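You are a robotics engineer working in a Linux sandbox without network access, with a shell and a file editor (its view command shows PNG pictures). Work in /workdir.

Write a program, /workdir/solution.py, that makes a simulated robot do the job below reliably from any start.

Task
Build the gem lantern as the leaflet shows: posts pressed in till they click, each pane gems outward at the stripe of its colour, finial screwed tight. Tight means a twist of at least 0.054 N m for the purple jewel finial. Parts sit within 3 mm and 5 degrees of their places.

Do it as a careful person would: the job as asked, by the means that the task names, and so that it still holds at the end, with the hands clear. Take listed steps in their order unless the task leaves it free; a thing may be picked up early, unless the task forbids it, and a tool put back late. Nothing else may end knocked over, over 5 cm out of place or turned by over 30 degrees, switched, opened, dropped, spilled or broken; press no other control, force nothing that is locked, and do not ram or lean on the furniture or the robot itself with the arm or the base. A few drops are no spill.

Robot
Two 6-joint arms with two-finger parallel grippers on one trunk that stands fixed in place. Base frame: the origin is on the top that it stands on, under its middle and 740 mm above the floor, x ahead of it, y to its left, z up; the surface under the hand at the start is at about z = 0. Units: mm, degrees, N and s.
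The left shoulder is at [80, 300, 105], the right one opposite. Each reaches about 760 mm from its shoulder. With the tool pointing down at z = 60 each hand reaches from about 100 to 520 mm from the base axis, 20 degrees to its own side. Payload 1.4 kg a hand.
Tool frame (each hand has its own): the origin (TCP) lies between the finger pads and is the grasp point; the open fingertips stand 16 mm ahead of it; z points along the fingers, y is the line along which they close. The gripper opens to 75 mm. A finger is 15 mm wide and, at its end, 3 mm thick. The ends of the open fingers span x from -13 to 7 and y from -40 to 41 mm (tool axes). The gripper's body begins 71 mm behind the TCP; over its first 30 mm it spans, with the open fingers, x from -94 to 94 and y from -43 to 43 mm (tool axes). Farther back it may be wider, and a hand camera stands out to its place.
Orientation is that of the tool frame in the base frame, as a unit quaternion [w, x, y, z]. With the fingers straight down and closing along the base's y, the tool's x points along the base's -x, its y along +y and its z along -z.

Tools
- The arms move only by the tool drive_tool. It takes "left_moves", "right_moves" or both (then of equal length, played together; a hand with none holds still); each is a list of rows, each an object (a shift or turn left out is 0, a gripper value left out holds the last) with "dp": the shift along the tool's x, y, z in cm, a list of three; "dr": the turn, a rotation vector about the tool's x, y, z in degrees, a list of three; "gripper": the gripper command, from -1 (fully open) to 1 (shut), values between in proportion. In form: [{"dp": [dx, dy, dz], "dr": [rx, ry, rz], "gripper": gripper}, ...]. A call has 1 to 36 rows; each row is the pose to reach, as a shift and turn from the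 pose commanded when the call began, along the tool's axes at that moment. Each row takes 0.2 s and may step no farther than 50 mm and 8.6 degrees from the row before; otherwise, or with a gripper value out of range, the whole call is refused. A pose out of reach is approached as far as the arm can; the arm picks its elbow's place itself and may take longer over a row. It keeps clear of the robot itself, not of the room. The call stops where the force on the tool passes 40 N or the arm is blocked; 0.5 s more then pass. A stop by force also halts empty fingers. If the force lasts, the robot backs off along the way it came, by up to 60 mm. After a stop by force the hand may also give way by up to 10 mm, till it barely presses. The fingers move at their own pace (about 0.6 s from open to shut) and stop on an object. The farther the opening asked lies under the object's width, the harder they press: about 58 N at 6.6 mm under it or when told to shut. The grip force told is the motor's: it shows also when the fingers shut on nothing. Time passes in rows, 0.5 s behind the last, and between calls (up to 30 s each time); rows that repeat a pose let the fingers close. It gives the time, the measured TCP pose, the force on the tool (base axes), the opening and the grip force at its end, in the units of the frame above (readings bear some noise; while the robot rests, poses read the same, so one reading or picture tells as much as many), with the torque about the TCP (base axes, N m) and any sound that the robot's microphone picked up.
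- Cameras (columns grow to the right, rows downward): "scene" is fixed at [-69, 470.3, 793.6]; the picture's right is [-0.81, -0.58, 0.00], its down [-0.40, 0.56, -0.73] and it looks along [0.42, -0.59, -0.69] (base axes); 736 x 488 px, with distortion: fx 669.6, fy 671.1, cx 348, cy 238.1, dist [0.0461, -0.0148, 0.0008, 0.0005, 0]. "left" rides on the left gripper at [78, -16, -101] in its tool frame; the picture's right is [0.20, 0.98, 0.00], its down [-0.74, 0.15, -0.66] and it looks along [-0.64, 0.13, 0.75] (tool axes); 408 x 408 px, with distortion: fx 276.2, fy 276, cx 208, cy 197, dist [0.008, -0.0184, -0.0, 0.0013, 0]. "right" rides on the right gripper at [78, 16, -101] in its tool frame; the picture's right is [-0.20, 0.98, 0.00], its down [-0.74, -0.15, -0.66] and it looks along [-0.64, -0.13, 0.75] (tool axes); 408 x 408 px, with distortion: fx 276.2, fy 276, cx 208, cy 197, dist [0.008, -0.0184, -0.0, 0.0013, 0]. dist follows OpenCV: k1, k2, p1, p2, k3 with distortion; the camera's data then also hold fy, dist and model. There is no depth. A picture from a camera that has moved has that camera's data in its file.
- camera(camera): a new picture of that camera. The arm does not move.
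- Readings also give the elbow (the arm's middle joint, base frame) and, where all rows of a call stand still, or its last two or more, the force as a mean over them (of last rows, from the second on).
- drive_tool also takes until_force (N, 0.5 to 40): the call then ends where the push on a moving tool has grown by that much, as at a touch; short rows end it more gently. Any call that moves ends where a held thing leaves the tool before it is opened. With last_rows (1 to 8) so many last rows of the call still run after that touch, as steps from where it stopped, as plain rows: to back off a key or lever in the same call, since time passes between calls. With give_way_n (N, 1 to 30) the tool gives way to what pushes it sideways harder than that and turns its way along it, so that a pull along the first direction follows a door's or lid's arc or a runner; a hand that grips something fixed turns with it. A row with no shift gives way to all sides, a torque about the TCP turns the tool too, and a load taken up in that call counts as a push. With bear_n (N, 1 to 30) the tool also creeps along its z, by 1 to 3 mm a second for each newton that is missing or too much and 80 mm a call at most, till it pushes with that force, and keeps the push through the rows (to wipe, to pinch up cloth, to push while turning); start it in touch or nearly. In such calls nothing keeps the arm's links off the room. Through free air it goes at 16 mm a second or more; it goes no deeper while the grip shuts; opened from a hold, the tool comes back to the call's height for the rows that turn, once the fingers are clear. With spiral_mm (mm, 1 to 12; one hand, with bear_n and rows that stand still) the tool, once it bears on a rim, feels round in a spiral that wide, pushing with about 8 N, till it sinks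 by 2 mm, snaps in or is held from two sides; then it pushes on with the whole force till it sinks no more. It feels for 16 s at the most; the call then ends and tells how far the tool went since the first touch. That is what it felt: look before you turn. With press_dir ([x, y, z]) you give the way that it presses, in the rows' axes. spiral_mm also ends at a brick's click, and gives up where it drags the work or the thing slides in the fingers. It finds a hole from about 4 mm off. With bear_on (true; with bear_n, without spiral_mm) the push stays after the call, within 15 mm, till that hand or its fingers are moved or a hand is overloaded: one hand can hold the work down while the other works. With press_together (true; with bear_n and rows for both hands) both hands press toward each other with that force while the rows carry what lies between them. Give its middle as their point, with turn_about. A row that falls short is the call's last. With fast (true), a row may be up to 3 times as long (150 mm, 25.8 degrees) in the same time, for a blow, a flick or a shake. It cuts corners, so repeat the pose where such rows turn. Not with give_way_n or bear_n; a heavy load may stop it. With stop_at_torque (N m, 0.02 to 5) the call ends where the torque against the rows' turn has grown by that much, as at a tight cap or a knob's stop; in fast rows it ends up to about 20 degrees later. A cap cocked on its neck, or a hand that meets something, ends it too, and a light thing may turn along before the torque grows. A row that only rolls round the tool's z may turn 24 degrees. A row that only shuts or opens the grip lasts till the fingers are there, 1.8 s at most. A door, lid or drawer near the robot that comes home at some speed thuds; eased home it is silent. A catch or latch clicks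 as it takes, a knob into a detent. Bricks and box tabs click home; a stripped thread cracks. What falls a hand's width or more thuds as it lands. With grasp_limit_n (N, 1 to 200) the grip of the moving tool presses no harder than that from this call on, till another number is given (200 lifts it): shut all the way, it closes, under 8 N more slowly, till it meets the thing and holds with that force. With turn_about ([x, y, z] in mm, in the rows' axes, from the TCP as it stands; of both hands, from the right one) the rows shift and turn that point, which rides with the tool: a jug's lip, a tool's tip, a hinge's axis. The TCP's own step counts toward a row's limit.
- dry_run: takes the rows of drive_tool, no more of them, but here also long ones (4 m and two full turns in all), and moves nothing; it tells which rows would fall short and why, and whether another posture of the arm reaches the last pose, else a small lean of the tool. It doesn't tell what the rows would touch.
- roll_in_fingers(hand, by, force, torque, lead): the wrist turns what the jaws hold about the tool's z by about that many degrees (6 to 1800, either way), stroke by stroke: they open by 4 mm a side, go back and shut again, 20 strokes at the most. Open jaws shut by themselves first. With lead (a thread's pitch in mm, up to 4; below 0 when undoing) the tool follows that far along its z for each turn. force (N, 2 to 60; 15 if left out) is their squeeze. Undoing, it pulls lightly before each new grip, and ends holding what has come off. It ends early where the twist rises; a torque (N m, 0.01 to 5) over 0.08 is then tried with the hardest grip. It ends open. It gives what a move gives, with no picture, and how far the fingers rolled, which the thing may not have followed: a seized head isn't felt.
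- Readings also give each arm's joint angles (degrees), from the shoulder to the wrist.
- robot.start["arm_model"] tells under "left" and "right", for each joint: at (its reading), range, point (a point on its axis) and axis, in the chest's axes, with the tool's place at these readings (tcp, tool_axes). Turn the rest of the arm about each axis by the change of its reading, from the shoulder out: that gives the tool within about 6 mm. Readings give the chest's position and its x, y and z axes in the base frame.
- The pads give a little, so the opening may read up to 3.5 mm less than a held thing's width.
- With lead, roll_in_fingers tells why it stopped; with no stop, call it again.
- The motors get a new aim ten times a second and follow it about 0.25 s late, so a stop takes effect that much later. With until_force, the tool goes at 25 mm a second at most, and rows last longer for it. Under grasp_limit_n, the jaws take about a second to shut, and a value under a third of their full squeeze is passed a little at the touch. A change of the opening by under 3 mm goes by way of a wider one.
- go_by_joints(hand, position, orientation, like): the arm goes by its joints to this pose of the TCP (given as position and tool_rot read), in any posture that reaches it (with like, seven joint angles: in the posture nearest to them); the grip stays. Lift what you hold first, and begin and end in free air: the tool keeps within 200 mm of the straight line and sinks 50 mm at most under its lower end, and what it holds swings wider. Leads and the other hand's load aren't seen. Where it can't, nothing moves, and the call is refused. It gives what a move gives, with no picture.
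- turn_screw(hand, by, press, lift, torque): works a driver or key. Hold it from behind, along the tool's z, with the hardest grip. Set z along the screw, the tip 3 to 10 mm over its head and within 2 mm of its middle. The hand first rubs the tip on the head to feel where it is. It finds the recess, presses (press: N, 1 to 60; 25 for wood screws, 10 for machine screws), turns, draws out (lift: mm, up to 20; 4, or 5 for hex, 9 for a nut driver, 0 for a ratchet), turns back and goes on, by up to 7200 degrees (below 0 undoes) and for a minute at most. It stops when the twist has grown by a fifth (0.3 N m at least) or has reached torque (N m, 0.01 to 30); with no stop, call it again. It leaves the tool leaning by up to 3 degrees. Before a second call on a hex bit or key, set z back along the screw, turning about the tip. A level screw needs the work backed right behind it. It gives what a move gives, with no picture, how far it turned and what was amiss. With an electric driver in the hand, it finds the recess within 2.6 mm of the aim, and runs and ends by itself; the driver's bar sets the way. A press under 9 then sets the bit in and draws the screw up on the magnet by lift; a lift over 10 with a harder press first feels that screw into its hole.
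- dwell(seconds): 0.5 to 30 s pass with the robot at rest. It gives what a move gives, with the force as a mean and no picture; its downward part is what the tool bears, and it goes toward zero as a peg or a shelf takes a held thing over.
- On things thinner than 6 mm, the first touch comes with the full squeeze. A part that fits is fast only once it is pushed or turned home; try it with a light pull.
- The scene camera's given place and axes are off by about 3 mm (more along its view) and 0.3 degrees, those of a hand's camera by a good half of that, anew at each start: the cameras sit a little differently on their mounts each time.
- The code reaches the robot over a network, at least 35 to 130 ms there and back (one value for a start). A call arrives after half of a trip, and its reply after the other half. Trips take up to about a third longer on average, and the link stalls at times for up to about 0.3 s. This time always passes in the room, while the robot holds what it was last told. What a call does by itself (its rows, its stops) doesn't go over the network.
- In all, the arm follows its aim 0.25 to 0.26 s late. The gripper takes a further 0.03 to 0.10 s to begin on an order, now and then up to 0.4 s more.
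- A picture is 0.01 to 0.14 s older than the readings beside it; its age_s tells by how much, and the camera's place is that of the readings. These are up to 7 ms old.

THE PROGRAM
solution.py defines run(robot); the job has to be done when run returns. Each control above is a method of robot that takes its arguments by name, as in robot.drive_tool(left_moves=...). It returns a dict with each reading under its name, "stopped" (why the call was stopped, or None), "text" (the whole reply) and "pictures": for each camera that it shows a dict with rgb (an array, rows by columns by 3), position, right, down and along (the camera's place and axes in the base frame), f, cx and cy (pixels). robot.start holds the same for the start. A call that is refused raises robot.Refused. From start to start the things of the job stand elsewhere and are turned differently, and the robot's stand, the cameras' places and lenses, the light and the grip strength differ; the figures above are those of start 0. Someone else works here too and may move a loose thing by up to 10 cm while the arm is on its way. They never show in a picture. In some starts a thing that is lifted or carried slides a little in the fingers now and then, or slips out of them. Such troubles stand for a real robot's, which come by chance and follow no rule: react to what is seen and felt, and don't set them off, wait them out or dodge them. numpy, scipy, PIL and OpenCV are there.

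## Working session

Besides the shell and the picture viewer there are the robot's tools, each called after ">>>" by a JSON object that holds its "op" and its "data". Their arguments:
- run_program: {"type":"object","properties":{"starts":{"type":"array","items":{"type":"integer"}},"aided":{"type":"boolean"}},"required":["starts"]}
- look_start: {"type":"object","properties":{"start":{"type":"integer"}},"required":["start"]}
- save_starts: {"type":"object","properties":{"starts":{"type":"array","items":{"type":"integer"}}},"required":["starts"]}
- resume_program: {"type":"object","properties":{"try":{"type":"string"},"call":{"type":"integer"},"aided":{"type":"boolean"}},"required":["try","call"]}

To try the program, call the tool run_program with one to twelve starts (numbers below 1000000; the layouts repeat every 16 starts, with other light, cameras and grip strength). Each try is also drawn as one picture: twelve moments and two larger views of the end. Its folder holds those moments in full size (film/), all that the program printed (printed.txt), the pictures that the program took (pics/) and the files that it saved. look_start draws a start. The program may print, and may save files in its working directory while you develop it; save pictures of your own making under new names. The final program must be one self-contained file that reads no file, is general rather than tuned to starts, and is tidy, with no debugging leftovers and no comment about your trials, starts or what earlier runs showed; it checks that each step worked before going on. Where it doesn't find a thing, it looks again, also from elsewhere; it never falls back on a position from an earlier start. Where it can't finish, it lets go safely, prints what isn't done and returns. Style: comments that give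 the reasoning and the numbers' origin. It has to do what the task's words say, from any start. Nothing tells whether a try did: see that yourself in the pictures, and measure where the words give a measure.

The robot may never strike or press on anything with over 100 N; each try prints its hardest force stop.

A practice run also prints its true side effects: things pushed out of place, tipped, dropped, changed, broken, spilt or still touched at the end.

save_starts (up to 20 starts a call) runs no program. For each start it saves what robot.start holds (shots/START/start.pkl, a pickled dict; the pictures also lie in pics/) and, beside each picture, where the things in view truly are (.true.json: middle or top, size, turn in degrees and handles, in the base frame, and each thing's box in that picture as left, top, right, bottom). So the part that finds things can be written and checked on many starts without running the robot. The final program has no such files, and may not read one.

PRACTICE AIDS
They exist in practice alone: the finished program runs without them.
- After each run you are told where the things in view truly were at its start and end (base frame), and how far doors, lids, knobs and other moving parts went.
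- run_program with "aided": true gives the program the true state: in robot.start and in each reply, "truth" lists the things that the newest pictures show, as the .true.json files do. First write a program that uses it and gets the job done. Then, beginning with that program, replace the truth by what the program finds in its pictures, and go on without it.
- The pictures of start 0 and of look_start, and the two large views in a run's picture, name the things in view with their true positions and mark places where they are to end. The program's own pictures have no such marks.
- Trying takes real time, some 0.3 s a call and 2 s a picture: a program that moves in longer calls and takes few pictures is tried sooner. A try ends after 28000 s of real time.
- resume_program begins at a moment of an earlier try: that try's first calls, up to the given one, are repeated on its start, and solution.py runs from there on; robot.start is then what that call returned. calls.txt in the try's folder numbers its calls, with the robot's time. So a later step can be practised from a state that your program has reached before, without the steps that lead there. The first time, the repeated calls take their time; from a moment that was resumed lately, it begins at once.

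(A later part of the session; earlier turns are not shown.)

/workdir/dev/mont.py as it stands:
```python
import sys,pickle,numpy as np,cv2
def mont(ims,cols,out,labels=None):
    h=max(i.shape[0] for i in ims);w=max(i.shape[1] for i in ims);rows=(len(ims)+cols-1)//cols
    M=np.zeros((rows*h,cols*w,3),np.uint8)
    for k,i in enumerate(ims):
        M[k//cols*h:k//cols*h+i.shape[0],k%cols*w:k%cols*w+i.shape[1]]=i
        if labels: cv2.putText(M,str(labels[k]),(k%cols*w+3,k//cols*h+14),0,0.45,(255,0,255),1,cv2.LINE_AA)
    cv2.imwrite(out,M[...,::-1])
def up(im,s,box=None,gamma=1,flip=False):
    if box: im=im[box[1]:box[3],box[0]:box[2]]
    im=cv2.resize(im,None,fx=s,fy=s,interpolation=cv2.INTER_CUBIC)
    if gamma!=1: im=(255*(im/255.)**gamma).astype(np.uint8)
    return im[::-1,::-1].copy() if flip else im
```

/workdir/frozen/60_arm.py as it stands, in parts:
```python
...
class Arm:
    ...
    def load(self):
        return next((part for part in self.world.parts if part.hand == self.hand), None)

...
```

View /workdir/tmp/a.png

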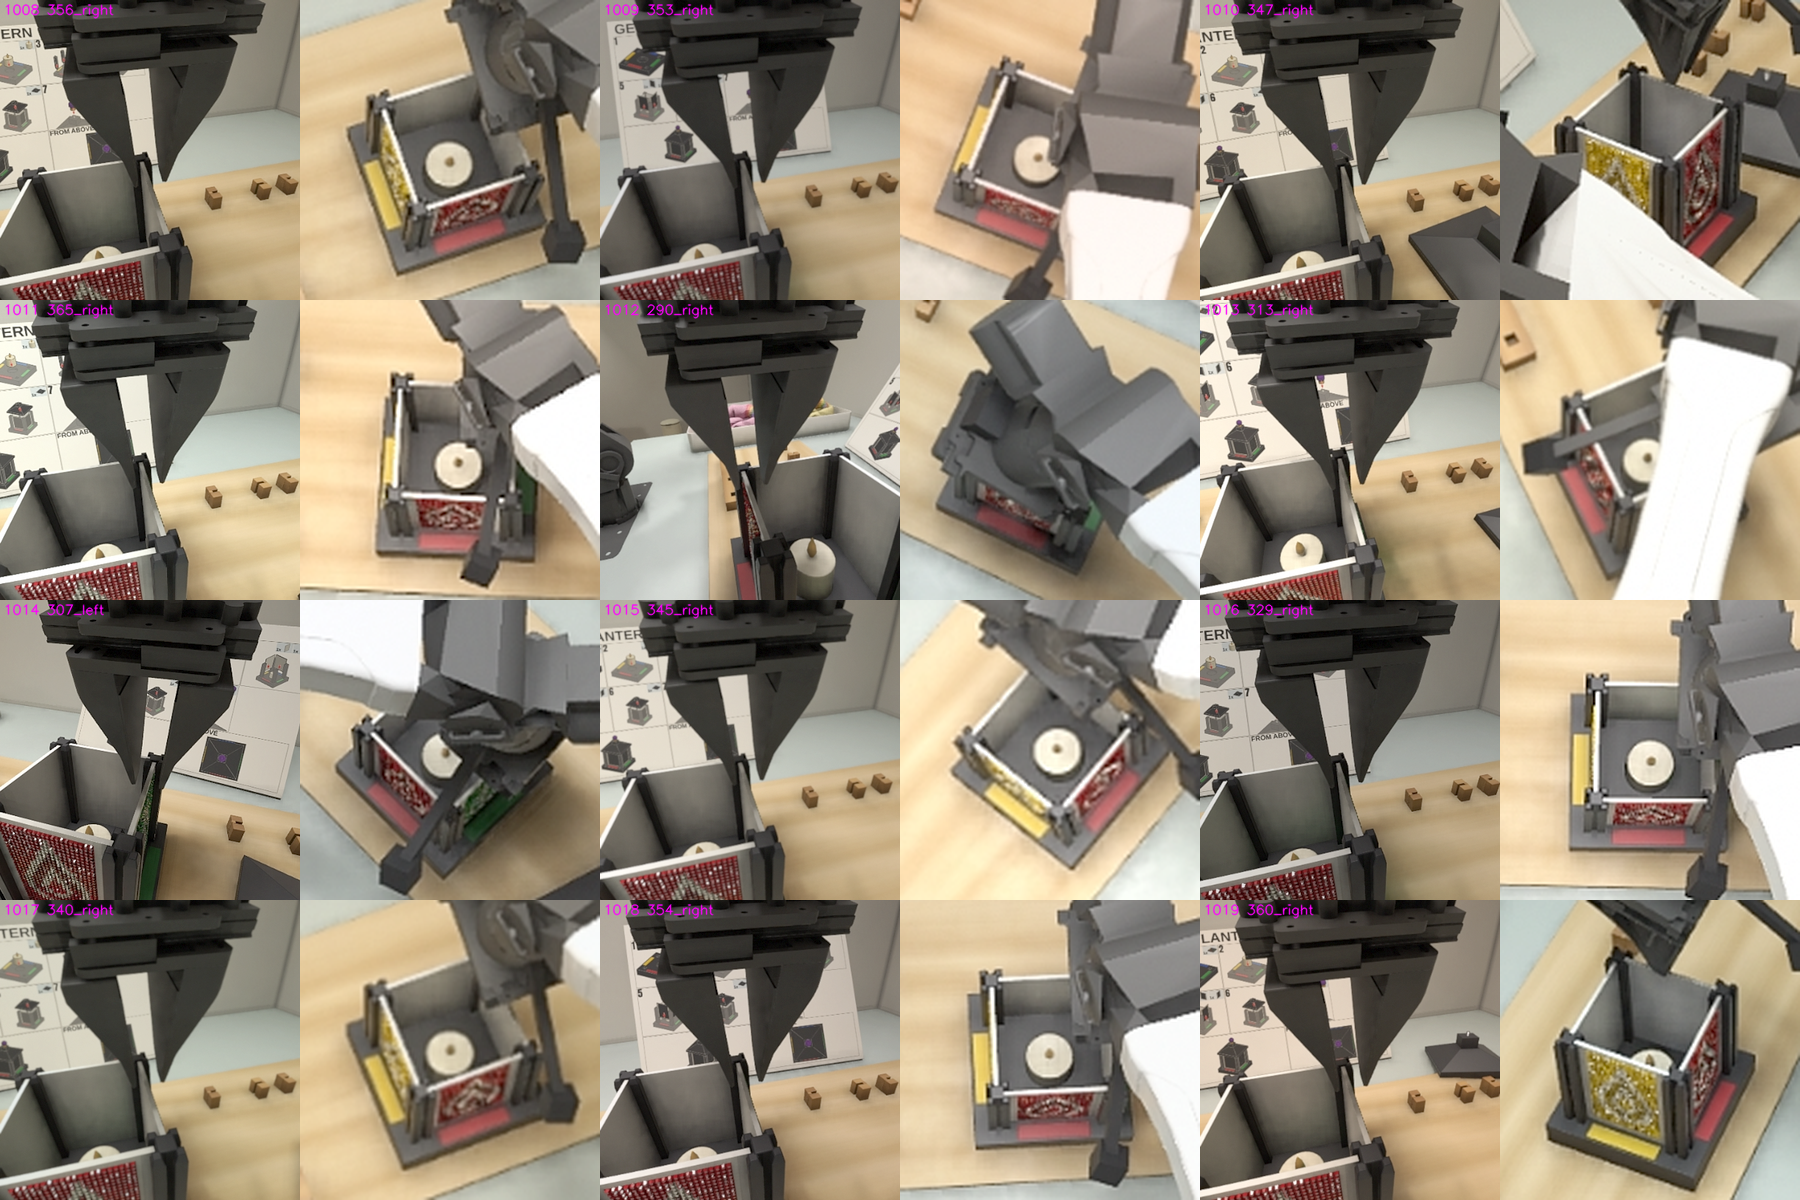

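```bash
cd /workdir && md5sum solution.py tmp/solution_045.py && ls && ls -d */045* 2>/dev/null | head -20; grep -n "Lost the" -B12 -A12 solution.py | head -120
```

```text
3495417fca4c51832ffcd6752383d964  solution.py
3495417fca4c51832ffcd6752383d964  tmp/solution_045.py
dev
frozen
pics
runs
shots
solution.py
src
start0
tmp
runs/045_start1008
runs/045_start1009
runs/045_start1010
runs/045_start1011
runs/045_start1012
runs/045_start1013
runs/045_start1014
runs/045_start1015
runs/045_start1016
runs/045_start1017
runs/045_start1018
runs/045_start1019
```

```bash
cd /workdir && cat dev/t74.py | head -50
```

```text
"""for unaided tries: the hand's picture after the last pane, and the scene's next one"""
import json,glob,sys,numpy as np
from PIL import Image
from mont import mont
PL={3:(310,-105),14:(310,-105),13:(310,-55),5:(310,45),12:(310,45),4:(310,95),6:(260,145)}
def proj(j,p):
    d=np.array(p)-j['position'];z=d@j['along'];return np.array([j['cx']+j['f']*(d@j['right'])/z,j['cy']+j['f']*(d@j['down'])/z]),j['f']/z
ims=[];lab=[]
for d in sorted(glob.glob('/workdir/runs/'+sys.argv[1])):
    s=int(d.split('start')[1]);O=PL.get(s%16,(310,-205))
    fs=sorted(glob.glob(d+'/pics/*.png'),key=lambda g:int(g.split('/')[-1].split('_')[0]))
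    J=[json.load(open(f[:-3]+'json')) if 'scene' not in f or '/000_' in f else None for f in fs];S=[j for f,j in zip(fs,J) if '000_scene' in f][0]
    def tcp(j): return np.array(j['position'])+127*np.array(j['along'])-[*O,0]
    hand=[i for i,f in enumerate(fs) if 'scene' not in f]
    # the last pick at a holder of the red or green pane, then the last picture at the lantern before the hand leaves it
    last=max(i for i in hand if min(np.hypot(tcp(J[i])[0]-95,(tcp(J[i])[1]-y)/2) for y in(-190,-310))<22 and 45<tcp(J[i])[2]<115)
    i=last
    for k in hand:
        if k>last:
            if np.abs(tcp(J[k])[:2]).max()>90: break
            i=k
    ims.append(np.array(Image.open(fs[i]).convert('RGB').rotate(180).resize((300,300),Image.LANCZOS)));lab.append(f'{s} {fs[i].split("/")[-1][:-4]}')
    f=next(f for f in fs[i:] if 'scene' in f);c,k=proj(S,[*O,90]);r=120*k
    ims.append(np.array(Image.open(f).convert('RGB').crop((c[0]-r,c[1]-r,c[0]+r,c[1]+r)).resize((300,300),Image.LANCZOS)));lab.append('')
mont([(255*(i/255)**.75).astype(np.uint8) for i in ims],6,'/workdir/tmp/a.png',lab)
```

```bash
cd /workdir && grep -n -i "looking for it" -B45 -A25 solution.py | head -200; grep -n "Lost\b" solution.py
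```

```text
2304-
2305-    def __init__(self, robot):
2306-        self.world = World(robot)
2307-        self.arms = {hand: Arm(self.world, hand) for hand in HANDS}
2308-        self.scout = Scout(self.world, self.arms)
2309-
2310-    def build(self):
2311-        world = self.world
2312-        if not world.plinth.built:
2313-            self.scout.get_bearings()
2314-        self.install(world.candle, Spot(world.plinth, shift(0, 0, -RECESS_DEPTH), RECESS_DEPTH))
2315-        # The sockets farthest from the rack come first, so that no post is carried over another.
2316-        for post, quarter in zip(world.posts, (3, 2, 0, 1)):
2317-            self.install(post, Spot(world.plinth, QUARTERS[quarter] @ shift(SOCKET, SOCKET, 0), TENON))
2318-        # Within a step the order is free; it decides which slots and holders a pane can rest in.
2319-        for step in (("yellow", "blue"), ("red", "green")):
2320-            for colour in min(itertools.permutations(step), key=self.effort):
2321-                self.install(world.panes[colour], slot(world, colour))
2322-        on_posts = Spot(world.plinth, shift(0, 0, POST_HEIGHT - TRAY_DEPTH), TRAY_DEPTH)
2323-        self.install(world.roof, on_posts)
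2324-        self.install(world.finial, Spot(world.roof, shift(0, 0, KNOB_TOP), STUD, 60))
2325-        world.roof.built = False  # it lies loose, so screwing may have shifted it
2326-        self.install(world.roof, on_posts)
2327-
2328-    def effort(self, colours):
2329-        """The cost of putting two panes in, one after the other."""
2330-        world = self.world
2331-        first, second = (world.panes[colour] for colour in colours)
2332-        goal, kept = slot(world, colours[0]), (first.base, first.anchor)
2333-        plans = [plan(world, first, goal)]
2334-        first.base, first.anchor = goal.base, goal.pose
2335-        plans.append(plan(world, second, slot(world, colours[1])))
2336-        first.base, first.anchor = kept
2337-        return sum(sum(move.cost + REGRASP for move in moves) or 99 for moves in plans)
2338-
2339-    def install(self, part, goal):
2340-        """Gets a part into its place, starting anew from wherever it is after each mishap."""
2341-        failures = 0
2342-        for _ in range(14):
2343-            if part.built:
2344-                return
2345-            try:
2346-                self.scout.check_loose_parts(part)
2347-                part.built = self.advance(part, goal)
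2348-            except Lost as lost:
2349:                print(f"{lost}; looking for it".capitalize())
2350-            except Stuck as stuck:
2351-                print(str(stuck).capitalize())
2352-                failures += 1
2353-                if failures == 4:
2354-                    raise
2355-        raise Stuck(f"the {part.name} doesn't stay in its place")
2356-
2357-    def advance(self, part, goal):
2358-        """Makes a part's next move; tells whether that finished it."""
2359-        world = self.world
2360-        lies_loose = part.kind not in ("post", "finial")
2361-        if lies_loose and misfit(world, part, goal) < 3 and self.check_seat(part, goal):
2362-            return True
2363-        if not (part.fast and part.base):
2364-            moves = plan(world, part, goal)
2365-            if not moves:
2366-                raise Stuck(f"neither hand can take the {part.name} to its place")
2367-            part.fast = False
2368-            try:
2369-                self.arms[OTHER[moves[0].hand]].park()
2370-                Transfer(world, self.arms[moves[0].hand], part, moves[0]).run()
2371-            except Stuck:
2372-                part.failed.append(moves[0])
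2373-                raise
2374-            if len(moves) > 1:
941:class Lost(Exception):
1029:            raise Lost(self.load())
1851:        except Lost:
1867:            raise Lost(self.part)
1873:        return Lost(self.part)
2134:            raise Lost(self.part) from None
2216:            raise Lost(self.finial)
2241:            raise Lost(self.finial)
2290:        except Lost:
2348:            except Lost as lost:
2386:            raise Lost(part)
```

```bash
cd /workdir && for s in $(seq 1008 1019); do echo "== $s"; cat runs/045_start$s/printed.txt | cut -c1-200 | head -30; done; ls runs/045_start1009; tail -5 runs/045_start1009/calls.txt | cut -c1-250
```

```text
== 1008
The finial bears a twist of 0.19 N m
Done: the lantern is built
== 1009
Lost the finial; looking for it
The finial bears a twist of 0.22 N m
Done: the lantern is built
== 1010
The finial bears a twist of 0.14 N m
Done: the lantern is built
== 1011
The finial bears a twist of 0.17 N m
Done: the lantern is built
== 1012
The finial bears a twist of 0.18 N m
Done: the lantern is built
== 1013
The finial bears a twist of 0.16 N m
Done: the lantern is built
== 1014
The finial bears a twist of 0.24 N m
Done: the lantern is built
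== 1015
Lost the finial; looking for it
The finial bears a twist of 0.16 N m
Done: the lantern is built
== 1016
The finial bears a twist of 0.23 N m
Done: the lantern is built
== 1017
Lost the finial; looking for it
The finial bears a twist of 0.20 N m
Done: the lantern is built
== 1018
The finial bears a twist of 0.23 N m
Done: the lantern is built
== 1019
The finial bears a twist of 0.14 N m
Done: the lantern is built
calls.txt
film
film.png
pics
printed.txt
solution.py
538 993.6 s drive_tool
539 994.8 s drive_tool
540 996.9 s drive_tool
541 997.0 s camera
542 1001.6 s drive_tool
```

```bash
cd /workdir && sed -n 1800,1960p solution.py; sed -n 2120,2400p solution.py
```

```text
            continue
        done.add(here)
        for k in sorted(set(range(len(spots))) - done):
            move = best_move(part, costs_at(here), costs_at(k), spots[k])
            if np.isfinite(move.cost):
                cost = total + move.cost + REGRASP * (k > 0)
                heapq.heappush(queue, (cost, next(order), k, moves + [move]))
            if k == 0 and move.cost < REGRASP + 1:
                break
    return []


# ---------------------------------------------------------------- picking and placing

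# Where to try next when a part meets a rim: again where it is seen to belong, then round about.
RETRIES = [(0, 0), (0, 0), (0, 0), (1, 2), (-1, -2), (2, -1), (-2, 1),
           (0, 0), (-1.5, -3), (1.5, 3), (3, 0), (-3, 0)]


def misfit(world, part, spot):
    """How far a part is measured off a spot; 1 is the task's 3 mm or 5 degrees, less a margin for error."""
    error = inv(world.place(spot)) @ world.pose(part)
    if part.kind == "pane":  # its top shows best, and with that in both grooves, all of it is
        corners = np.array([[0, side * PANE_EDGE, PANE_HEIGHT] for side in (-1, 1)])
        return (np.abs(carry(error, corners) - corners) / [2.7, 9, 2.7]).max()
    askew = 0 if part.kind in ("candle", "finial") else wrap(yaw_of(error), 90)
    return max(norm(carry(error, part.shape.middle) - part.shape.middle) / 2.7,
               np.hypot(tilt_of(error), askew) / 4)


class Transfer:
    """One hand takes one part to one spot."""

    def __init__(self, world, arm, part, move):
        self.world, self.arm, self.part, self.move = world, arm, part, move
        self.grasp, self.spot, self.grip = move.grasp, move.spot, GRIPS[part.kind]
        self.origin = spot_of(world, part)
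        self.lean = 0.0
        self.slack = 0.0  # the strain that joint friction alone makes on the way down

    def run(self):
        self.arm.heard = ""
        try:
            self.pick()
            try:
                self.lift()
                self.seat()
            except Stuck:
                self.put_back()
                raise
            self.release()
        except Lost:
            self.back_off()
            raise

    def goal(self):
        return self.world.place(self.spot)

    def above(self, tool, pose):
        """The tool raised until its fingertips clear the part, if that stands at a pose."""
        depth = carry(pose, self.part.shape.corners)[:, 2].max() - carry(tool, [0, 0, 2 * PAD])[2]
        return self.arm.reachable(shift(UP * max(depth + 12, 0)) @ tool)

    def sight(self):
        """The resting part's pose in a new picture; it is lost if its edges don't show."""
        share = self.world.track(self.world.look(self.arm.hand), self.part)
        if share is not None and share < 0.5:
            raise Lost(self.part)
        return self.world.pose(self.part)

    def missed(self):
        """The fingers didn't get round the part; another grasp is preferred next time."""
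        self.part.failed.append(self.move)
        return Lost(self.part)

    def pick(self):
        world, arm, part = self.world, self.arm, self.part
        arm.travel(self.above(world.pose(part) @ self.grasp, world.pose(part)), self.grip.opening)
        rest = self.sight()
        arm.line(self.above(rest @ self.grasp, rest))
        for limit in (12, 22):  # a first stop may be joint friction, which reads as up to 15 N
            stopped = arm.line(rest @ self.grasp, 10, touching=True, until_force=limit)
            rest = self.sight()
            if not stopped:
                break
        else:
            raise self.missed()
        arm.settle(rest @ self.grasp, within=1.0)
        self.origin = spot_of(world, part)
        arm.grip(0, self.grip.squeeze, touching=True, rows=6)
        if not -3 < arm.width() - self.grip.width < 4:  # the pads give by about 3 mm
            raise self.missed()
        # Flat pads set the part's place between them; along them it stays where it was seen.
        error = inv(arm.pose()) @ rest @ self.grasp
        error = shift(at(error) * [1, 0, 1]) @ turn(rotvec(error) * [0, 1, 0])
        world.attach(part, arm.hand, self.grasp @ inv(error), [0.6, 0.3, 0.6, 0.5, 0.8, 0.7])

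    def lift(self):
        world = self.world
        rest, lift = world.place(self.origin), lift_from(self.origin)
        lean = best_lean(world, self.arm.hand, rest, lift, world.grasp(self.part))[0]
        self.bring([lifted(rest, lift * t, lean) for t in eased(int(lift / 6) + 4)])

    def bring(self, poses, touching=False, push=0, **options):
        """Leads the held part through poses, one to a row, pushing it down with some newtons."""
        grasp = self.world.grasp(self.part)
        aims = [self.arm.aim_for(pose @ grasp, -push * UP, at(pose)) for pose in poses]
        return self.arm.drive(self.arm.rows_to(aims[0], 6) + aims[1:] + aims[-1:] * 2,
                              touching=touching, **options)

    def hover(self, pose):
        """Carries the part to a pose and looks how it sits in the fingers now."""
        world, arm = self.world, self.arm
        arm.travel(arm.reachable(pose @ world.grasp(self.part)))
        self.watch()
        world.measure(world.look("scene"), self.part)

    def watch(self):
        self.world.track_load(self.world.look(self.arm.hand), self.part)
        if self.spot.base and self.world.plinth_gone:
            raise Stuck("the plinth is not where it was")

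    def offset(self):
        """Where the part is, seen from its goal."""
        return at(self.world.pose(self.part)) - at(self.goal())

    def over_spot(self):
        return norm(self.offset()[:2]) < 20

    def height(self):
        return self.offset()[2]

    def tool_at(self, height, aside=(0, 0)):
        return shift(aside, 0) @ lifted(self.goal(), height, self.lean) @ self.world.grasp(self.part)

    def align(self, height, aside=(0, 0)):
        self.arm.settle(self.tool_at(height, aside), at(inv(self.world.grasp(self.part))), 0.7)

    def strain(self, height):
        """By how many mm the part is held back from a height, with 3 N counted as another mm."""
        return self.height() - height + self.arm.force()[2] / 3

    def lower(self, height, aside=(0, 0)):
        """Lowers the part gently; tells whether it got there without meeting anything.

        Friction alone leaves the hand up to 2 mm short, a rim at least a peck's 3.5 mm.
        """
        self.arm.line(self.tool_at(height, aside), 3, touching=True)
        return self.strain(height) - self.slack < 3.2

    def approach(self, aside=(0, 0)):
        """Brings the part to just over the rim of its spot, with a last look on the way."""
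        self.arm.line(self.tool_at(self.spot.depth + 7, aside), 6)
        self.watch()
        self.align(self.spot.depth + 3, aside)
        self.slack = max(self.arm.force()[2] / 3, 0)

    def clicked(self):
        """Whether a post's catch was heard to snap in, and not to pop out again."""
        return self.part.kind == "post" and self.arm.heard.rfind("snap") > self.arm.heard.rfind("pop")

            self.bring([lifted(self.goal(), low + (lift - low) * t, self.lean)
                        for t in eased(int((lift - low) / 6) + 4)])

    def put_back(self):
        """Returns the part to where it was taken from, or else sets it down where it is."""
        try:
            self.rise()
            self.spot, self.lean = self.origin, 0.0
            if self.over_spot() and self.height() < max(self.spot.depth - 5, 5):
                self.land()
            else:
                self.seat()
        except Stuck:
            self.arm.set_down()
            raise Lost(self.part) from None
        self.release()

    def release(self):
        """Lets go, withdraws, and looks where the part has come to rest."""
        world, arm, part = self.world, self.arm, self.part
        rest = lifted(self.goal(), THREAD) if self.spot.twist else self.goal()
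        arm.grip(self.grip.opening, touching=True)
        arm.relax()
        world.put(part, rest, [1, 1, 1.5, 1, 1, 1.5], self.spot.base)
        world.loosen(world.plinth, [0.3, 0.3, 0, 0, 0, 0.2])
        arm.line(self.above(arm.pose(), rest), 10)
        part.fast = part.fast or self.clicked()
        self.sight()

    def back_off(self):
        """Withdraws the empty hand. A lost part is likeliest at the nearer end of its way."""
        world, arm, part = self.world, self.arm, self.part
        part.hint = min(self.origin, self.spot, key=lambda spot: norm(
            (at(world.place(spot)) - at(arm.pose()))[:2]))
        world.forget(part)
        arm.grip(self.grip.opening, touching=True)
        arm.relax()
        arm.line(self.above(arm.pose(), world.place(part.hint)), 10)


# ---------------------------------------------------------------- screwing the finial down

class Screw:
    """Turns the finial clockwise, stroke by stroke, about the stud.

    No upright hand reaches that high, so the leaning hand goes round the stud as a whole.
    """

    # With a squeeze of 20 N the pads slip at about 0.25 N m, well before the lantern would turn.
    # The twist readings scatter by 0.025 N m, so twice the 0.054 N m that is asked has to show.
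    SQUEEZE, TIGHT = 20, 0.11

    def __init__(self, world, arms):
        self.world, self.finial = world, world.finial
        _, hand, self.pitch, self.yaws = max(self.strokes(), key=lambda stroke: stroke[0],
                                             default=(0, None, 0, []))
        if len(self.yaws) < 5:
            raise Stuck("neither hand can turn the finial")
        self.arm = arms[hand]
        arms[OTHER[hand]].park()

    def seat(self):
        return self.world.pose(self.world.roof) @ shift(0, 0, KNOB_TOP)

    def gap(self):
        """How far the finial still stands above the roof's knob."""
        return at(self.world.pose(self.finial))[2] - at(self.seat())[2]

    def tools(self, yaws, pitch, gap):
        return hold(at(self.seat()) + UP * (JEWEL + gap), np.asarray(yaws), pitch)

    def strokes(self):
        """For each hand and pitch, runs of yaws that are in reach and clear, each with its merit."""
        world = self.world
        for hand, pitch in itertools.product(HANDS, range(0, 61, 5)):
            toward = at(self.seat()) - at(world.links(hand)[0])
            swings = np.arange(105, -106, -ROW_DEGREES)
            yaws = np.degrees(np.arctan2(toward[1], toward[0])) + swings
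            low, high = (world.joints_for(hand, self.tools(yaws, pitch, gap)) for gap in (0, THREAD + 4))
            clear = np.minimum(joint_room(low), joint_room(high)) > 3
            if clear.any():
                obstacles = Obstacles(world, hand, [self.finial], other_parked=True)
                clear[clear] = obstacles.hand_gaps(low[clear], GRIPS["finial"].opening).min(1) > 3
            for first, count in itertools.product(range(len(yaws)), range(5, 18, 2)):
                run = slice(first, first + count)
                if clear[run].sum() == count:
                    yield count - pitch / 5 - abs(swings[run].mean()) / 30, hand, pitch, yaws[run]

    def aims(self, yaws, push=0.0):
        tools = self.tools(yaws, self.pitch, np.clip(self.gap(), 0, THREAD))
        return [self.arm.aim_for(tool, -push * UP, at(self.seat())) for tool in tools]

    def sight(self):
        share = self.world.track(self.world.look(self.arm.hand), self.finial)
        off = norm((at(self.world.pose(self.finial)) - at(self.seat()))[:2])
        if (share is not None and share < 0.4) or off > 4:
            raise Lost(self.finial)

    def take(self):
        self.arm.grip(0, self.SQUEEZE, touching=True, rows=1)

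    def go_back(self):
        """Opens the fingers and returns to the stroke's start; notes how far the finial was turned."""
        world, arm = self.world, self.arm
        turned = max(wrap(self.yaws[0] - yaw_of(arm.pose() @ about(1, self.pitch - 180.0))), 0)
        aims = self.aims(np.linspace(self.yaws[0] - turned, self.yaws[0], int(turned / ROW_DEGREES) + 2))
        arm.drive([arm.aim] + arm.rows_to(aims[0], 6) + aims[1:] + aims[-1:] * 2, 36, touching=True)
        arm.relax()
        gap = max(self.gap() - THREAD_PITCH * turned / 360, 0)
        yaw = yaw_of(inv(self.seat()) @ world.pose(self.finial)) - turned
        pose = lifted(self.seat() @ yawed(yaw), gap)
        world.put(self.finial, pose, [0.3, 0.3, 0.5, 0.5, 0.5, 10], world.roof)

    def stroke(self):
        """One stroke; tells whether it met resistance. A light push keeps the roof from lifting."""
        self.take()
        aims = self.aims(self.yaws, 2.5)
        stopped = self.arm.drive(self.arm.rows_to(aims[0], 6) + aims[1:] + aims[-1:], touching=True,
                                 stop_at_torque=0.13)
        resisted = bool(stopped) or self.twist() > 0.15
        if self.arm.width() < GRIPS["finial"].width - 6:
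            raise Lost(self.finial)
        self.go_back()
        return resisted

    def twist(self):
        return self.world.reply[self.arm.hand + "_ft_torque"][2]

    def twists(self, span):
        """Turns on in small steps and yields the twist at each, as a mean of several readings."""
        for aim in self.aims(self.yaws[0] - np.arange(5, span + 1, 5), 2.5 if self.arm.width() < 30 else 0):
            readings = []
            for _ in range(4):
                self.arm.drive(self.arm.rows_to(aim, 6), touching=True)
                readings.append(self.twist())
            yield np.mean(readings)

    def holding_twist(self):
        """The twist that the finial bears, beyond what the same turn reads with open fingers."""
        idle = np.mean(list(self.twists(15)))
        self.go_back()
        self.take()
        twists = [0.0]
        for twist in self.twists(min(self.yaws[0] - self.yaws[-1], 45)):
            twists.append(twist - idle)
            if min(twists[-2:]) > self.TIGHT:
                break
        self.go_back()
        return min(twists[-2:])

    def run(self):
        """Returns the twist that the finial was seen to bear."""
        world, arm = self.world, self.arm
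        arm.travel(arm.reachable(self.tools(self.yaws[0], self.pitch, 36)), GRIPS["finial"].opening)
        try:
            self.sight()
            arm.line(self.tools(self.yaws[0], self.pitch, self.gap()), 10)
            span = self.yaws[0] - self.yaws[-1]
            stalls = 0
            # Twice the strokes that the thread needs, as the pads lose part of each turn.
            for count in range(int(2 * 360 * THREAD / THREAD_PITCH / span)):
                if count % 3 == 0:
                    self.sight()
                stalls = stalls + 1 if self.stroke() else 0
                # While a gap still shows, a single stop is only the friction in the wrist.
                if stalls >= (1 if self.gap() < 1.5 else 3) or (self.gap() < 0.3 and count % 3 == 2):
                    twist = self.holding_twist()
                    if twist > self.TIGHT:
                        return twist
            raise Stuck("the finial doesn't get tight")
        except Lost:
            self.finial.hint = spot_of(world, self.finial)
            world.forget(self.finial)
            raise
        finally:
            arm.grip(GRIPS["finial"].opening, touching=True)
            arm.relax()
            arm.line(arm.reachable(shift(UP * 36) @ arm.pose()), 10)


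# ---------------------------------------------------------------- the job

class Builder:
    """Takes the leaflet's steps in their order."""

    def __init__(self, robot):
        self.world = World(robot)
        self.arms = {hand: Arm(self.world, hand) for hand in HANDS}
        self.scout = Scout(self.world, self.arms)

    def build(self):
        world = self.world
        if not world.plinth.built:
            self.scout.get_bearings()
        self.install(world.candle, Spot(world.plinth, shift(0, 0, -RECESS_DEPTH), RECESS_DEPTH))
        # The sockets farthest from the rack come first, so that no post is carried over another.
        for post, quarter in zip(world.posts, (3, 2, 0, 1)):
            self.install(post, Spot(world.plinth, QUARTERS[quarter] @ shift(SOCKET, SOCKET, 0), TENON))
        # Within a step the order is free; it decides which slots and holders a pane can rest in.
        for step in (("yellow", "blue"), ("red", "green")):
            for colour in min(itertools.permutations(step), key=self.effort):
                self.install(world.panes[colour], slot(world, colour))
        on_posts = Spot(world.plinth, shift(0, 0, POST_HEIGHT - TRAY_DEPTH), TRAY_DEPTH)
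        self.install(world.roof, on_posts)
        self.install(world.finial, Spot(world.roof, shift(0, 0, KNOB_TOP), STUD, 60))
        world.roof.built = False  # it lies loose, so screwing may have shifted it
        self.install(world.roof, on_posts)

    def effort(self, colours):
        """The cost of putting two panes in, one after the other."""
        world = self.world
        first, second = (world.panes[colour] for colour in colours)
        goal, kept = slot(world, colours[0]), (first.base, first.anchor)
        plans = [plan(world, first, goal)]
        first.base, first.anchor = goal.base, goal.pose
        plans.append(plan(world, second, slot(world, colours[1])))
        first.base, first.anchor = kept
        return sum(sum(move.cost + REGRASP for move in moves) or 99 for moves in plans)

    def install(self, part, goal):
        """Gets a part into its place, starting anew from wherever it is after each mishap."""
        failures = 0
        for _ in range(14):
            if part.built:
                return
            try:
                self.scout.check_loose_parts(part)
                part.built = self.advance(part, goal)
            except Lost as lost:
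                print(f"{lost}; looking for it".capitalize())
            except Stuck as stuck:
                print(str(stuck).capitalize())
                failures += 1
                if failures == 4:
                    raise
        raise Stuck(f"the {part.name} doesn't stay in its place")

    def advance(self, part, goal):
        """Makes a part's next move; tells whether that finished it."""
        world = self.world
        lies_loose = part.kind not in ("post", "finial")
        if lies_loose and misfit(world, part, goal) < 3 and self.check_seat(part, goal):
            return True
        if not (part.fast and part.base):
            moves = plan(world, part, goal)
            if not moves:
                raise Stuck(f"neither hand can take the {part.name} to its place")
            part.fast = False
            try:
                self.arms[OTHER[moves[0].hand]].park()
                Transfer(world, self.arms[moves[0].hand], part, moves[0]).run()
            except Stuck:
                part.failed.append(moves[0])
                raise
            if len(moves) > 1:
                return False
        if part.kind == "finial":
            print(f"The finial bears a twist of {Screw(world, self.arms).run():.2f} N m")
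        return part.fast if part.kind == "post" else self.check_seat(part, goal)

    def check_seat(self, part, goal):
        """Whether a part sits in its place. One view may mislead, so a no gets two more."""
        world = self.world
        pose, seen = world.place(goal), spot_of(world, part)
        if misfit(world, part, goal) > 1 and not self.scout.confirm(part, pose, goal.base):
            part.hint = seen
            raise Lost(part)
        return misfit(world, part, goal) <= 1

    def stand_clear(self):
        for arm in self.arms.values():
            try:
                arm.park()
            except Stuck as stuck:
                print(str(stuck).capitalize())


def run(robot):
    builder = Builder(robot)
    try:
        builder.build()
```

```bash
cd /workdir && cat > dev/t75.py <<'E'
import json,glob,sys,numpy as np
for s in sys.argv[1:]:
    d=f'/workdir/runs/045_start{s}'
    fs=sorted(glob.glob(d+'/pics/*.png'),key=lambda g:int(g.split('/')[-1].split('_')[0]))
    print('==',s,len(fs))
    out=[]
    for f in fs[-70:]:
        n=f.split('/')[-1][:-4]
        if 'scene' in f: out.append(n[:5]);continue
        j=json.load(open(f[:-3]+'json'));t=np.array(j['position'])+127*np.array(j['along'])
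        out.append(f"{n[:5]}({t[0]:.0f},{t[1]:.0f},{t[2]:.0f})")
    print(' '.join(out))
E
python3 dev/t75.py 1009 1015 1017; cat dev/mont.py
```

```text
== 1009 130
209_s 211_r(400,-13,140) 214_r(400,-13,85) 221_r(312,-159,223) 222_s 230_r(312,-159,193) 238_r(310,-158,162) 239_s 242_l(405,106,142) 245_l(404,109,88) 253_l(406,114,121) 254_s 262_l(408,115,93) 270_l(408,115,140) 271_s 274_r(401,115,140) 277_r(401,114,90) 286_r(346,-197,220) 287_s 292_r(350,-198,192) 299_r(355,-198,161) 300_s 302_r(405,-499,136) 305_r(404,-500,75) 312_r(255,-185,208) 313_s 320_r(263,-187,181) 326_r(267,-186,162) 327_s 329_r(404,-397,135) 332_r(405,-398,86) 338_r(310,-250,219) 339_s 345_r(310,-250,201) 353_r(311,-248,161) 354_s 356_r(161,-495,104) 359_r(159,-495,68) 366_r(313,-205,212) 367_s 369_r(311,-203,196) 380_r(312,-204,218) 381_s 383_r(308,-575,79) 386_r(304,-576,44) 394_s 396_r(307,-580,130) 398_r(309,-576,127) 400_r(309,-578,127) 402_s 404_r(337,-541,129) 406_r(337,-534,128) 408_r(333,-534,74) 411_r(333,-536,45) 417_r(309,-204,233) 418_s 420_r(308,-206,235) 421_s 423_r(308,-205,225) 430_r(310,-201,219) 432_r(310,-206,218) 436_r(306,-207,247) 438_r(307,-210,248) 440_r(308,-210,217) 451_r(309,-210,216) 462_r(309,-210,216) 473_r(309,-208,214) 484_r(308,-209,213) 494_r(309,-208,213) 582_s
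== 1015 131
205_s 207_r(405,-20,141) 210_r(405,-21,94) 216_r(312,-164,231) 217_s 223_r(312,-165,203) 231_r(313,-165,160) 232_s 235_l(403,93,142) 238_l(401,94,88) 246_l(400,104,128) 247_s 255_l(402,103,97) 263_l(402,103,145) 264_s 267_r(408,105,136) 270_r(410,106,85) 276_r(349,-198,218) 277_s 283_r(353,-200,191) 290_r(357,-199,160) 291_s 293_r(407,-493,141) 296_r(404,-493,66) 304_r(258,-187,199) 305_s 311_r(261,-188,172) 317_r(264,-189,162) 318_s 320_r(401,-394,136) 323_r(403,-393,85) 330_r(309,-253,220) 331_s 338_r(309,-252,191) 345_r(309,-252,160) 346_s 348_r(200,-504,101) 351_r(197,-502,66) 357_r(309,-208,204) 358_s 360_r(310,-208,196) 370_r(311,-207,217) 371_s 373_r(312,-565,73) 376_s 378_r(314,-550,128) 380_r(300,-565,127) 382_r(303,-556,127) 384_s 386_r(358,-490,124) 388_r(361,-489,123) 390_r(353,-483,72) 393_r(351,-481,43) 401_r(307,-209,230) 402_s 404_r(311,-210,231) 405_s 407_r(311,-209,223) 415_r(309,-206,214) 417_r(308,-209,213) 421_r(303,-209,246) 423_r(310,-209,246) 425_r(311,-209,217) 436_r(311,-209,217) 447_r(311,-208,215) 458_r(311,-208,214) 469_r(310,-209,213) 480_r(311,-208,213) 542_r(311,-209,211) 575_s
== 1017 128
192_r(268,-163,147) 200_r(269,-162,159) 201_s 203_r(405,-16,137) 206_r(404,-14,83) 213_r(313,-161,217) 214_s 222_r(312,-163,190) 230_r(313,-162,158) 231_s 234_l(405,109,138) 237_l(403,105,85) 244_l(402,112,119) 245_s 250_l(403,113,98) 258_l(403,111,138) 259_s 262_r(406,112,136) 265_r(407,113,85) 271_r(349,-200,214) 272_s 278_r(352,-199,189) 286_r(357,-199,154) 287_s 289_r(405,-494,135) 292_r(404,-496,63) 299_r(259,-186,196) 300_s 306_r(262,-186,166) 312_r(265,-186,147) 313_s 315_r(405,-395,137) 318_r(402,-395,82) 324_r(311,-253,216) 325_s 332_r(309,-253,198) 340_r(311,-252,158) 341_s 343_r(235,-428,99) 346_r(235,-428,66) 351_r(310,-206,205) 352_s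 354_r(312,-208,199) 366_r(311,-206,212) 367_s 369_r(298,-644,67) 372_r(298,-644,32) 378_s 380_r(300,-629,116) 382_r(286,-640,117) 384_r(298,-643,63) 387_r(298,-644,33) 393_r(312,-208,233) 394_s 396_r(310,-206,229) 397_s 399_r(311,-205,223) 406_r(310,-205,215) 408_r(308,-209,215) 412_r(301,-209,240) 414_r(311,-210,244) 416_r(310,-208,215) 427_r(310,-209,213) 438_r(310,-207,213) 449_r(310,-208,213) 460_r(310,-208,211) 523_r(310,-208,210) 559_s 561_r(265,-200,243) 563_r(280,-245,241)
import sys,pickle,numpy as np,cv2
def mont(ims,cols,out,labels=None):
    h=max(i.shape[0] for i in ims);w=max(i.shape[1] for i in ims);rows=(len(ims)+cols-1)//cols
    M=np.zeros((rows*h,cols*w,3),np.uint8)
    for k,i in enumerate(ims):
        M[k//cols*h:k//cols*h+i.shape[0],k%cols*w:k%cols*w+i.shape[1]]=i
        if labels: cv2.putText(M,str(labels[k]),(k%cols*w+3,k//cols*h+14),0,0.45,(255,0,255),1,cv2.LINE_AA)
    cv2.imwrite(out,M[...,::-1])
def up(im,s,box=None,gamma=1,flip=False):
    if box: im=im[box[1]:box[3],box[0]:box[2]]
    im=cv2.resize(im,None,fx=s,fy=s,interpolation=cv2.INTER_CUBIC)
    if gamma!=1: im=(255*(im/255.)**gamma).astype(np.uint8)
    return im[::-1,::-1].copy() if flip else im
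```

```bash
cd /workdir/dev && cat > t76.py <<'E'
import json,glob,numpy as np
from PIL import Image
from mont import mont
S={1009:(['000_scene','381_scene','383_right','386_right','394_scene','406_right'],(315,-560)),
   1015:(['000_scene','358_scene','371_scene','373_right','376_scene','388_right'],(330,-525)),
   1017:(['000_scene','367_scene','369_right','372_right','378_scene','384_right'],(298,-644))}
ims=[];lab=[]
for s,(ns,c) in S.items():
    d=f'/workdir/runs/045_start{s}/pics/'
    j=json.load(open(d+'000_scene.json'))
    for n in ns:
        im=Image.open(d+n+'.png').convert('RGB')
        if 'scene' in n:
            v=np.array([*c,15])-j['position'];z=v@j['along'];u=j['cx']+j['f']*(v@j['right'])/z;w=j['cy']+j['f']*(v@j['down'])/z
            im=im.crop((u-55,w-55,u+55,w+55))
        else: im=im.rotate(180)
        ims.append(np.array(im.resize((320,320),Image.LANCZOS)));lab.append(f'{s} {n}')
mont([(255*(i/255)**.8).astype(np.uint8) for i in ims],6,'/workdir/tmp/b.png',lab)
E
python3 t76.py; cd ..; for s in 1009 1015 1017; do echo == $s; awk '$1>=335 && $1<=385' runs/045_start$s/calls.txt | awk '{printf "%s:%s:%s ",$1,$2,substr($4,1,3)}'; echo; done; sed -n 1005,1040p solution.py
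```

```text
== 1009
335:602.9:dri 336:604.0:dri 337:605.2:dri 338:606.9:dri 339:608.3:dri 340:609.4:dri 341:610.8:dri 342:612.1:dri 343:613.5:dri 344:615.7:dri 345:615.7:cam 346:615.9:cam 347:621.8:dri 348:621.8:cam 349:623.2:dri 350:625.6:dri 351:625.6:cam 352:627.0:dri 353:628.1:dri 354:631.1:dri 355:633.6:dri 356:636.2:dri 357:637.6:dri 358:638.7:dri 359:638.8:cam 360:642.7:dri 361:642.7:cam 362:646.9:dri 363:646.9:cam 364:649.9:dri 365:650.0:cam 366:653.7:dri 367:653.7:cam 368:658.2:dri 369:658.2:cam 370:663.0:dri 371:663.1:cam 372:667.2:dri 373:667.3:cam 374:668.5:dri 375:670.9:dri 376:670.9:cam 377:672.2:dri 378:673.4:dri 379:676.4:dri 380:678.9:dri 381:683.6:dri 382:683.6:cam 383:684.0:cam 384:687.5:dri 385:687.6:cam 
== 1015
335:609.0:cam 336:609.1:cam 337:614.6:dri 338:614.6:cam 339:616.0:dri 340:617.2:dri 341:617.2:cam 342:621.1:dri 343:621.2:cam 344:625.4:dri 345:625.5:cam 346:628.6:dri 347:628.6:cam 348:632.2:dri 349:632.2:cam 350:636.6:dri 351:636.6:cam 352:641.7:dri 353:641.8:cam 354:648.1:dri 355:648.1:cam 356:649.4:dri 357:651.8:dri 358:651.8:cam 359:653.2:dri 360:654.3:dri 361:655.5:dri 362:658.4:dri 363:661.0:dri 364:665.9:dri 365:665.9:cam 366:666.6:cam 367:670.2:dri 368:670.2:cam 369:670.8:cam 370:672.2:dri 371:672.3:cam 372:674.0:dri 373:675.1:dri 374:676.3:dri 375:677.4:dri 376:679.0:dri 377:683.8:dri 378:685.1:dri 379:685.2:cam 380:687.4:dri 381:687.4:cam 382:689.4:dri 383:690.6:dri 384:692.8:dri 385:692.8:cam 
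== 1017
335:613.1:dri 336:613.2:cam 337:614.5:dri 338:617.5:dri 339:620.3:dri 340:621.7:dri 341:622.8:dri 342:622.9:cam 343:626.9:dri 344:626.9:cam 345:631.3:dri 346:631.4:cam 347:636.1:dri 348:636.2:cam 349:637.6:dri 350:639.9:dri 351:640.0:cam 352:641.3:dri 353:642.4:dri 354:645.4:dri 355:648.0:dri 356:653.1:dri 357:653.1:cam 358:653.9:cam 359:657.5:dri 360:657.5:cam 361:658.4:cam 362:660.0:dri 363:660.1:cam 364:661.8:dri 365:662.9:dri 366:664.1:dri 367:665.7:dri 368:670.5:dri 369:671.9:dri 370:671.9:cam 371:674.0:dri 372:674.1:cam 373:676.3:dri 374:678.1:dri 375:680.1:dri 376:680.2:cam 377:685.3:dri 378:685.3:cam 379:687.6:dri 380:687.7:cam 381:690.1:dri 382:697.1:dri 383:702.1:dri 384:703.7:dri 385:708.7:dri 

        In free air the command is taken to be where the hand came to rest, so that the next move
        also makes up for what friction held back. While touching, the two differ on purpose.
        """
        stopped = None
        for first in range(0, len(aims), CALL_ROWS):
            steps = inv(self.aim) @ np.array(aims[first:first + CALL_ROWS])
            rows = [{"dp": (at(step) / 10).tolist(), "dr": rotvec(step).tolist()} for step in steps]
            if width is not None:
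                rows[0]["gripper"] = float(np.clip(1 - 2 * width / FULL_OPEN, -1, 1))
            try:
                reply = self.world.robot.drive_tool(**{self.hand + "_moves": rows}, **options)
            except self.world.robot.Refused as refusal:
                raise Stuck(f"a move was refused: {refusal}") from None
            self.world.hear(reply)
            self.heard += str(reply.get("heard", ""))
            stopped = reply["stopped"]
            self.aim = self.aim @ steps[-1]
            if stopped:
                break
        self.world.moved(self.hand, touching)
        if stopped or not touching:
            self.relax()
        if self.load() and self.width() < GRIPS[self.load().kind].width * 0.6:
            raise Lost(self.load())
        if stopped and not touching:
            raise Stuck(f"the {self.hand} hand was stopped on its way")
        return stopped

    def relax(self):
        self.aim = self.world.told[self.hand]

    def grip(self, width, squeeze=None, touching=False, rows=3):
        options = {} if squeeze is None else {"grasp_limit_n": squeeze}
        self.drive([self.aim] * rows, width, touching, **options)
```

View /workdir/tmp/b.png

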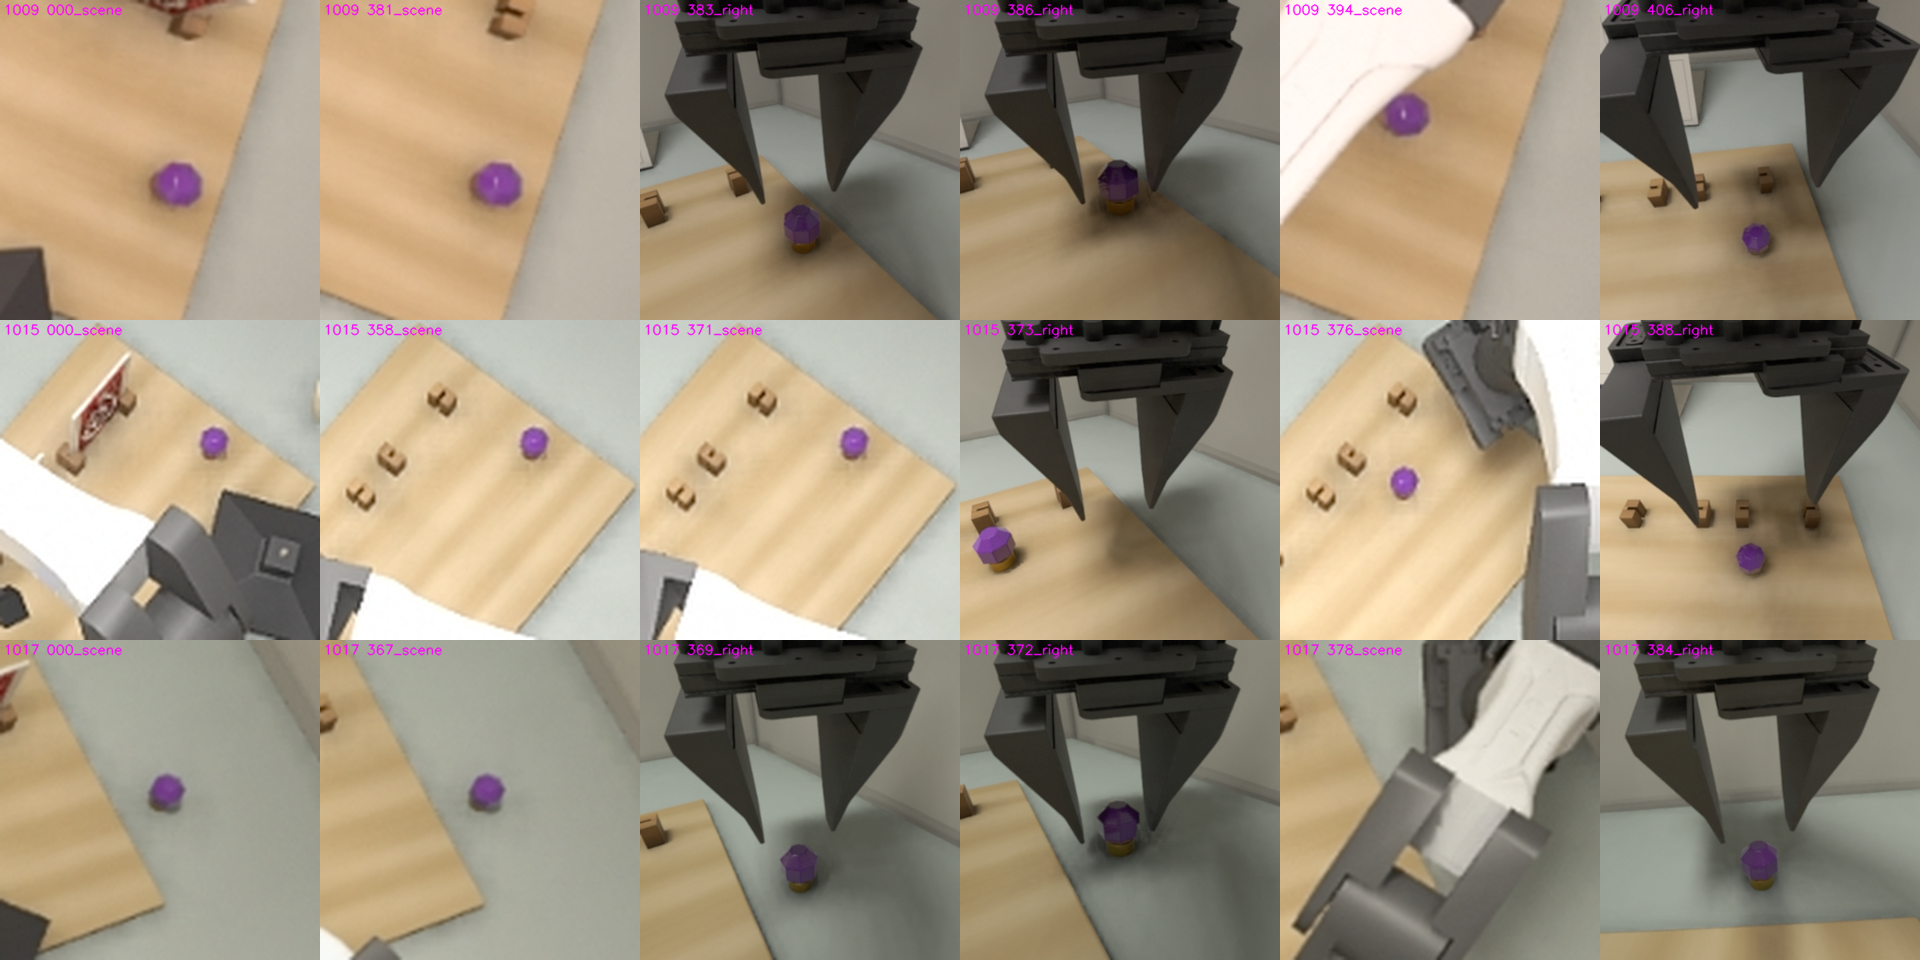

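```bash
cd /workdir && python3 - <<'E'
import glob
for s,p in((1009,'386_right'),(1017,'372_right')):
    d=f'runs/045_start{s}'
    fs=sorted((f.split('/')[-1][:-4] for f in glob.glob(d+'/pics/*.png')),key=lambda g:int(g.split('_')[0]))
    fs=[f for f in fs if not f.startswith('000')]
    L=[l.split() for l in open(d+'/calls.txt')]
    cams=[l for l in L if l[-1]=='camera']
    print(s,len(fs),len(cams));c=int(cams[fs.index(p)][0])
    print([' '.join(l) for l in L if l[0].isdigit() and c<=int(l[0])<=c+9])
E
cat > solution.py <<'E'
def run(robot):
    print(robot.start["text"])
E
```

```text
1009 127 127
['351 625.6 s camera', '352 627.0 s drive_tool', '353 628.1 s drive_tool', '354 631.1 s drive_tool', '355 633.6 s drive_tool', '356 636.2 s drive_tool', '357 637.6 s drive_tool', '358 638.7 s drive_tool', '359 638.8 s camera', '360 642.7 s drive_tool']
1017 125 125
['336 613.2 s camera', '337 614.5 s drive_tool', '338 617.5 s drive_tool', '339 620.3 s drive_tool', '340 621.7 s drive_tool', '341 622.8 s drive_tool', '342 622.9 s camera', '343 626.9 s drive_tool', '344 626.9 s camera', '345 631.3 s drive_tool']
```

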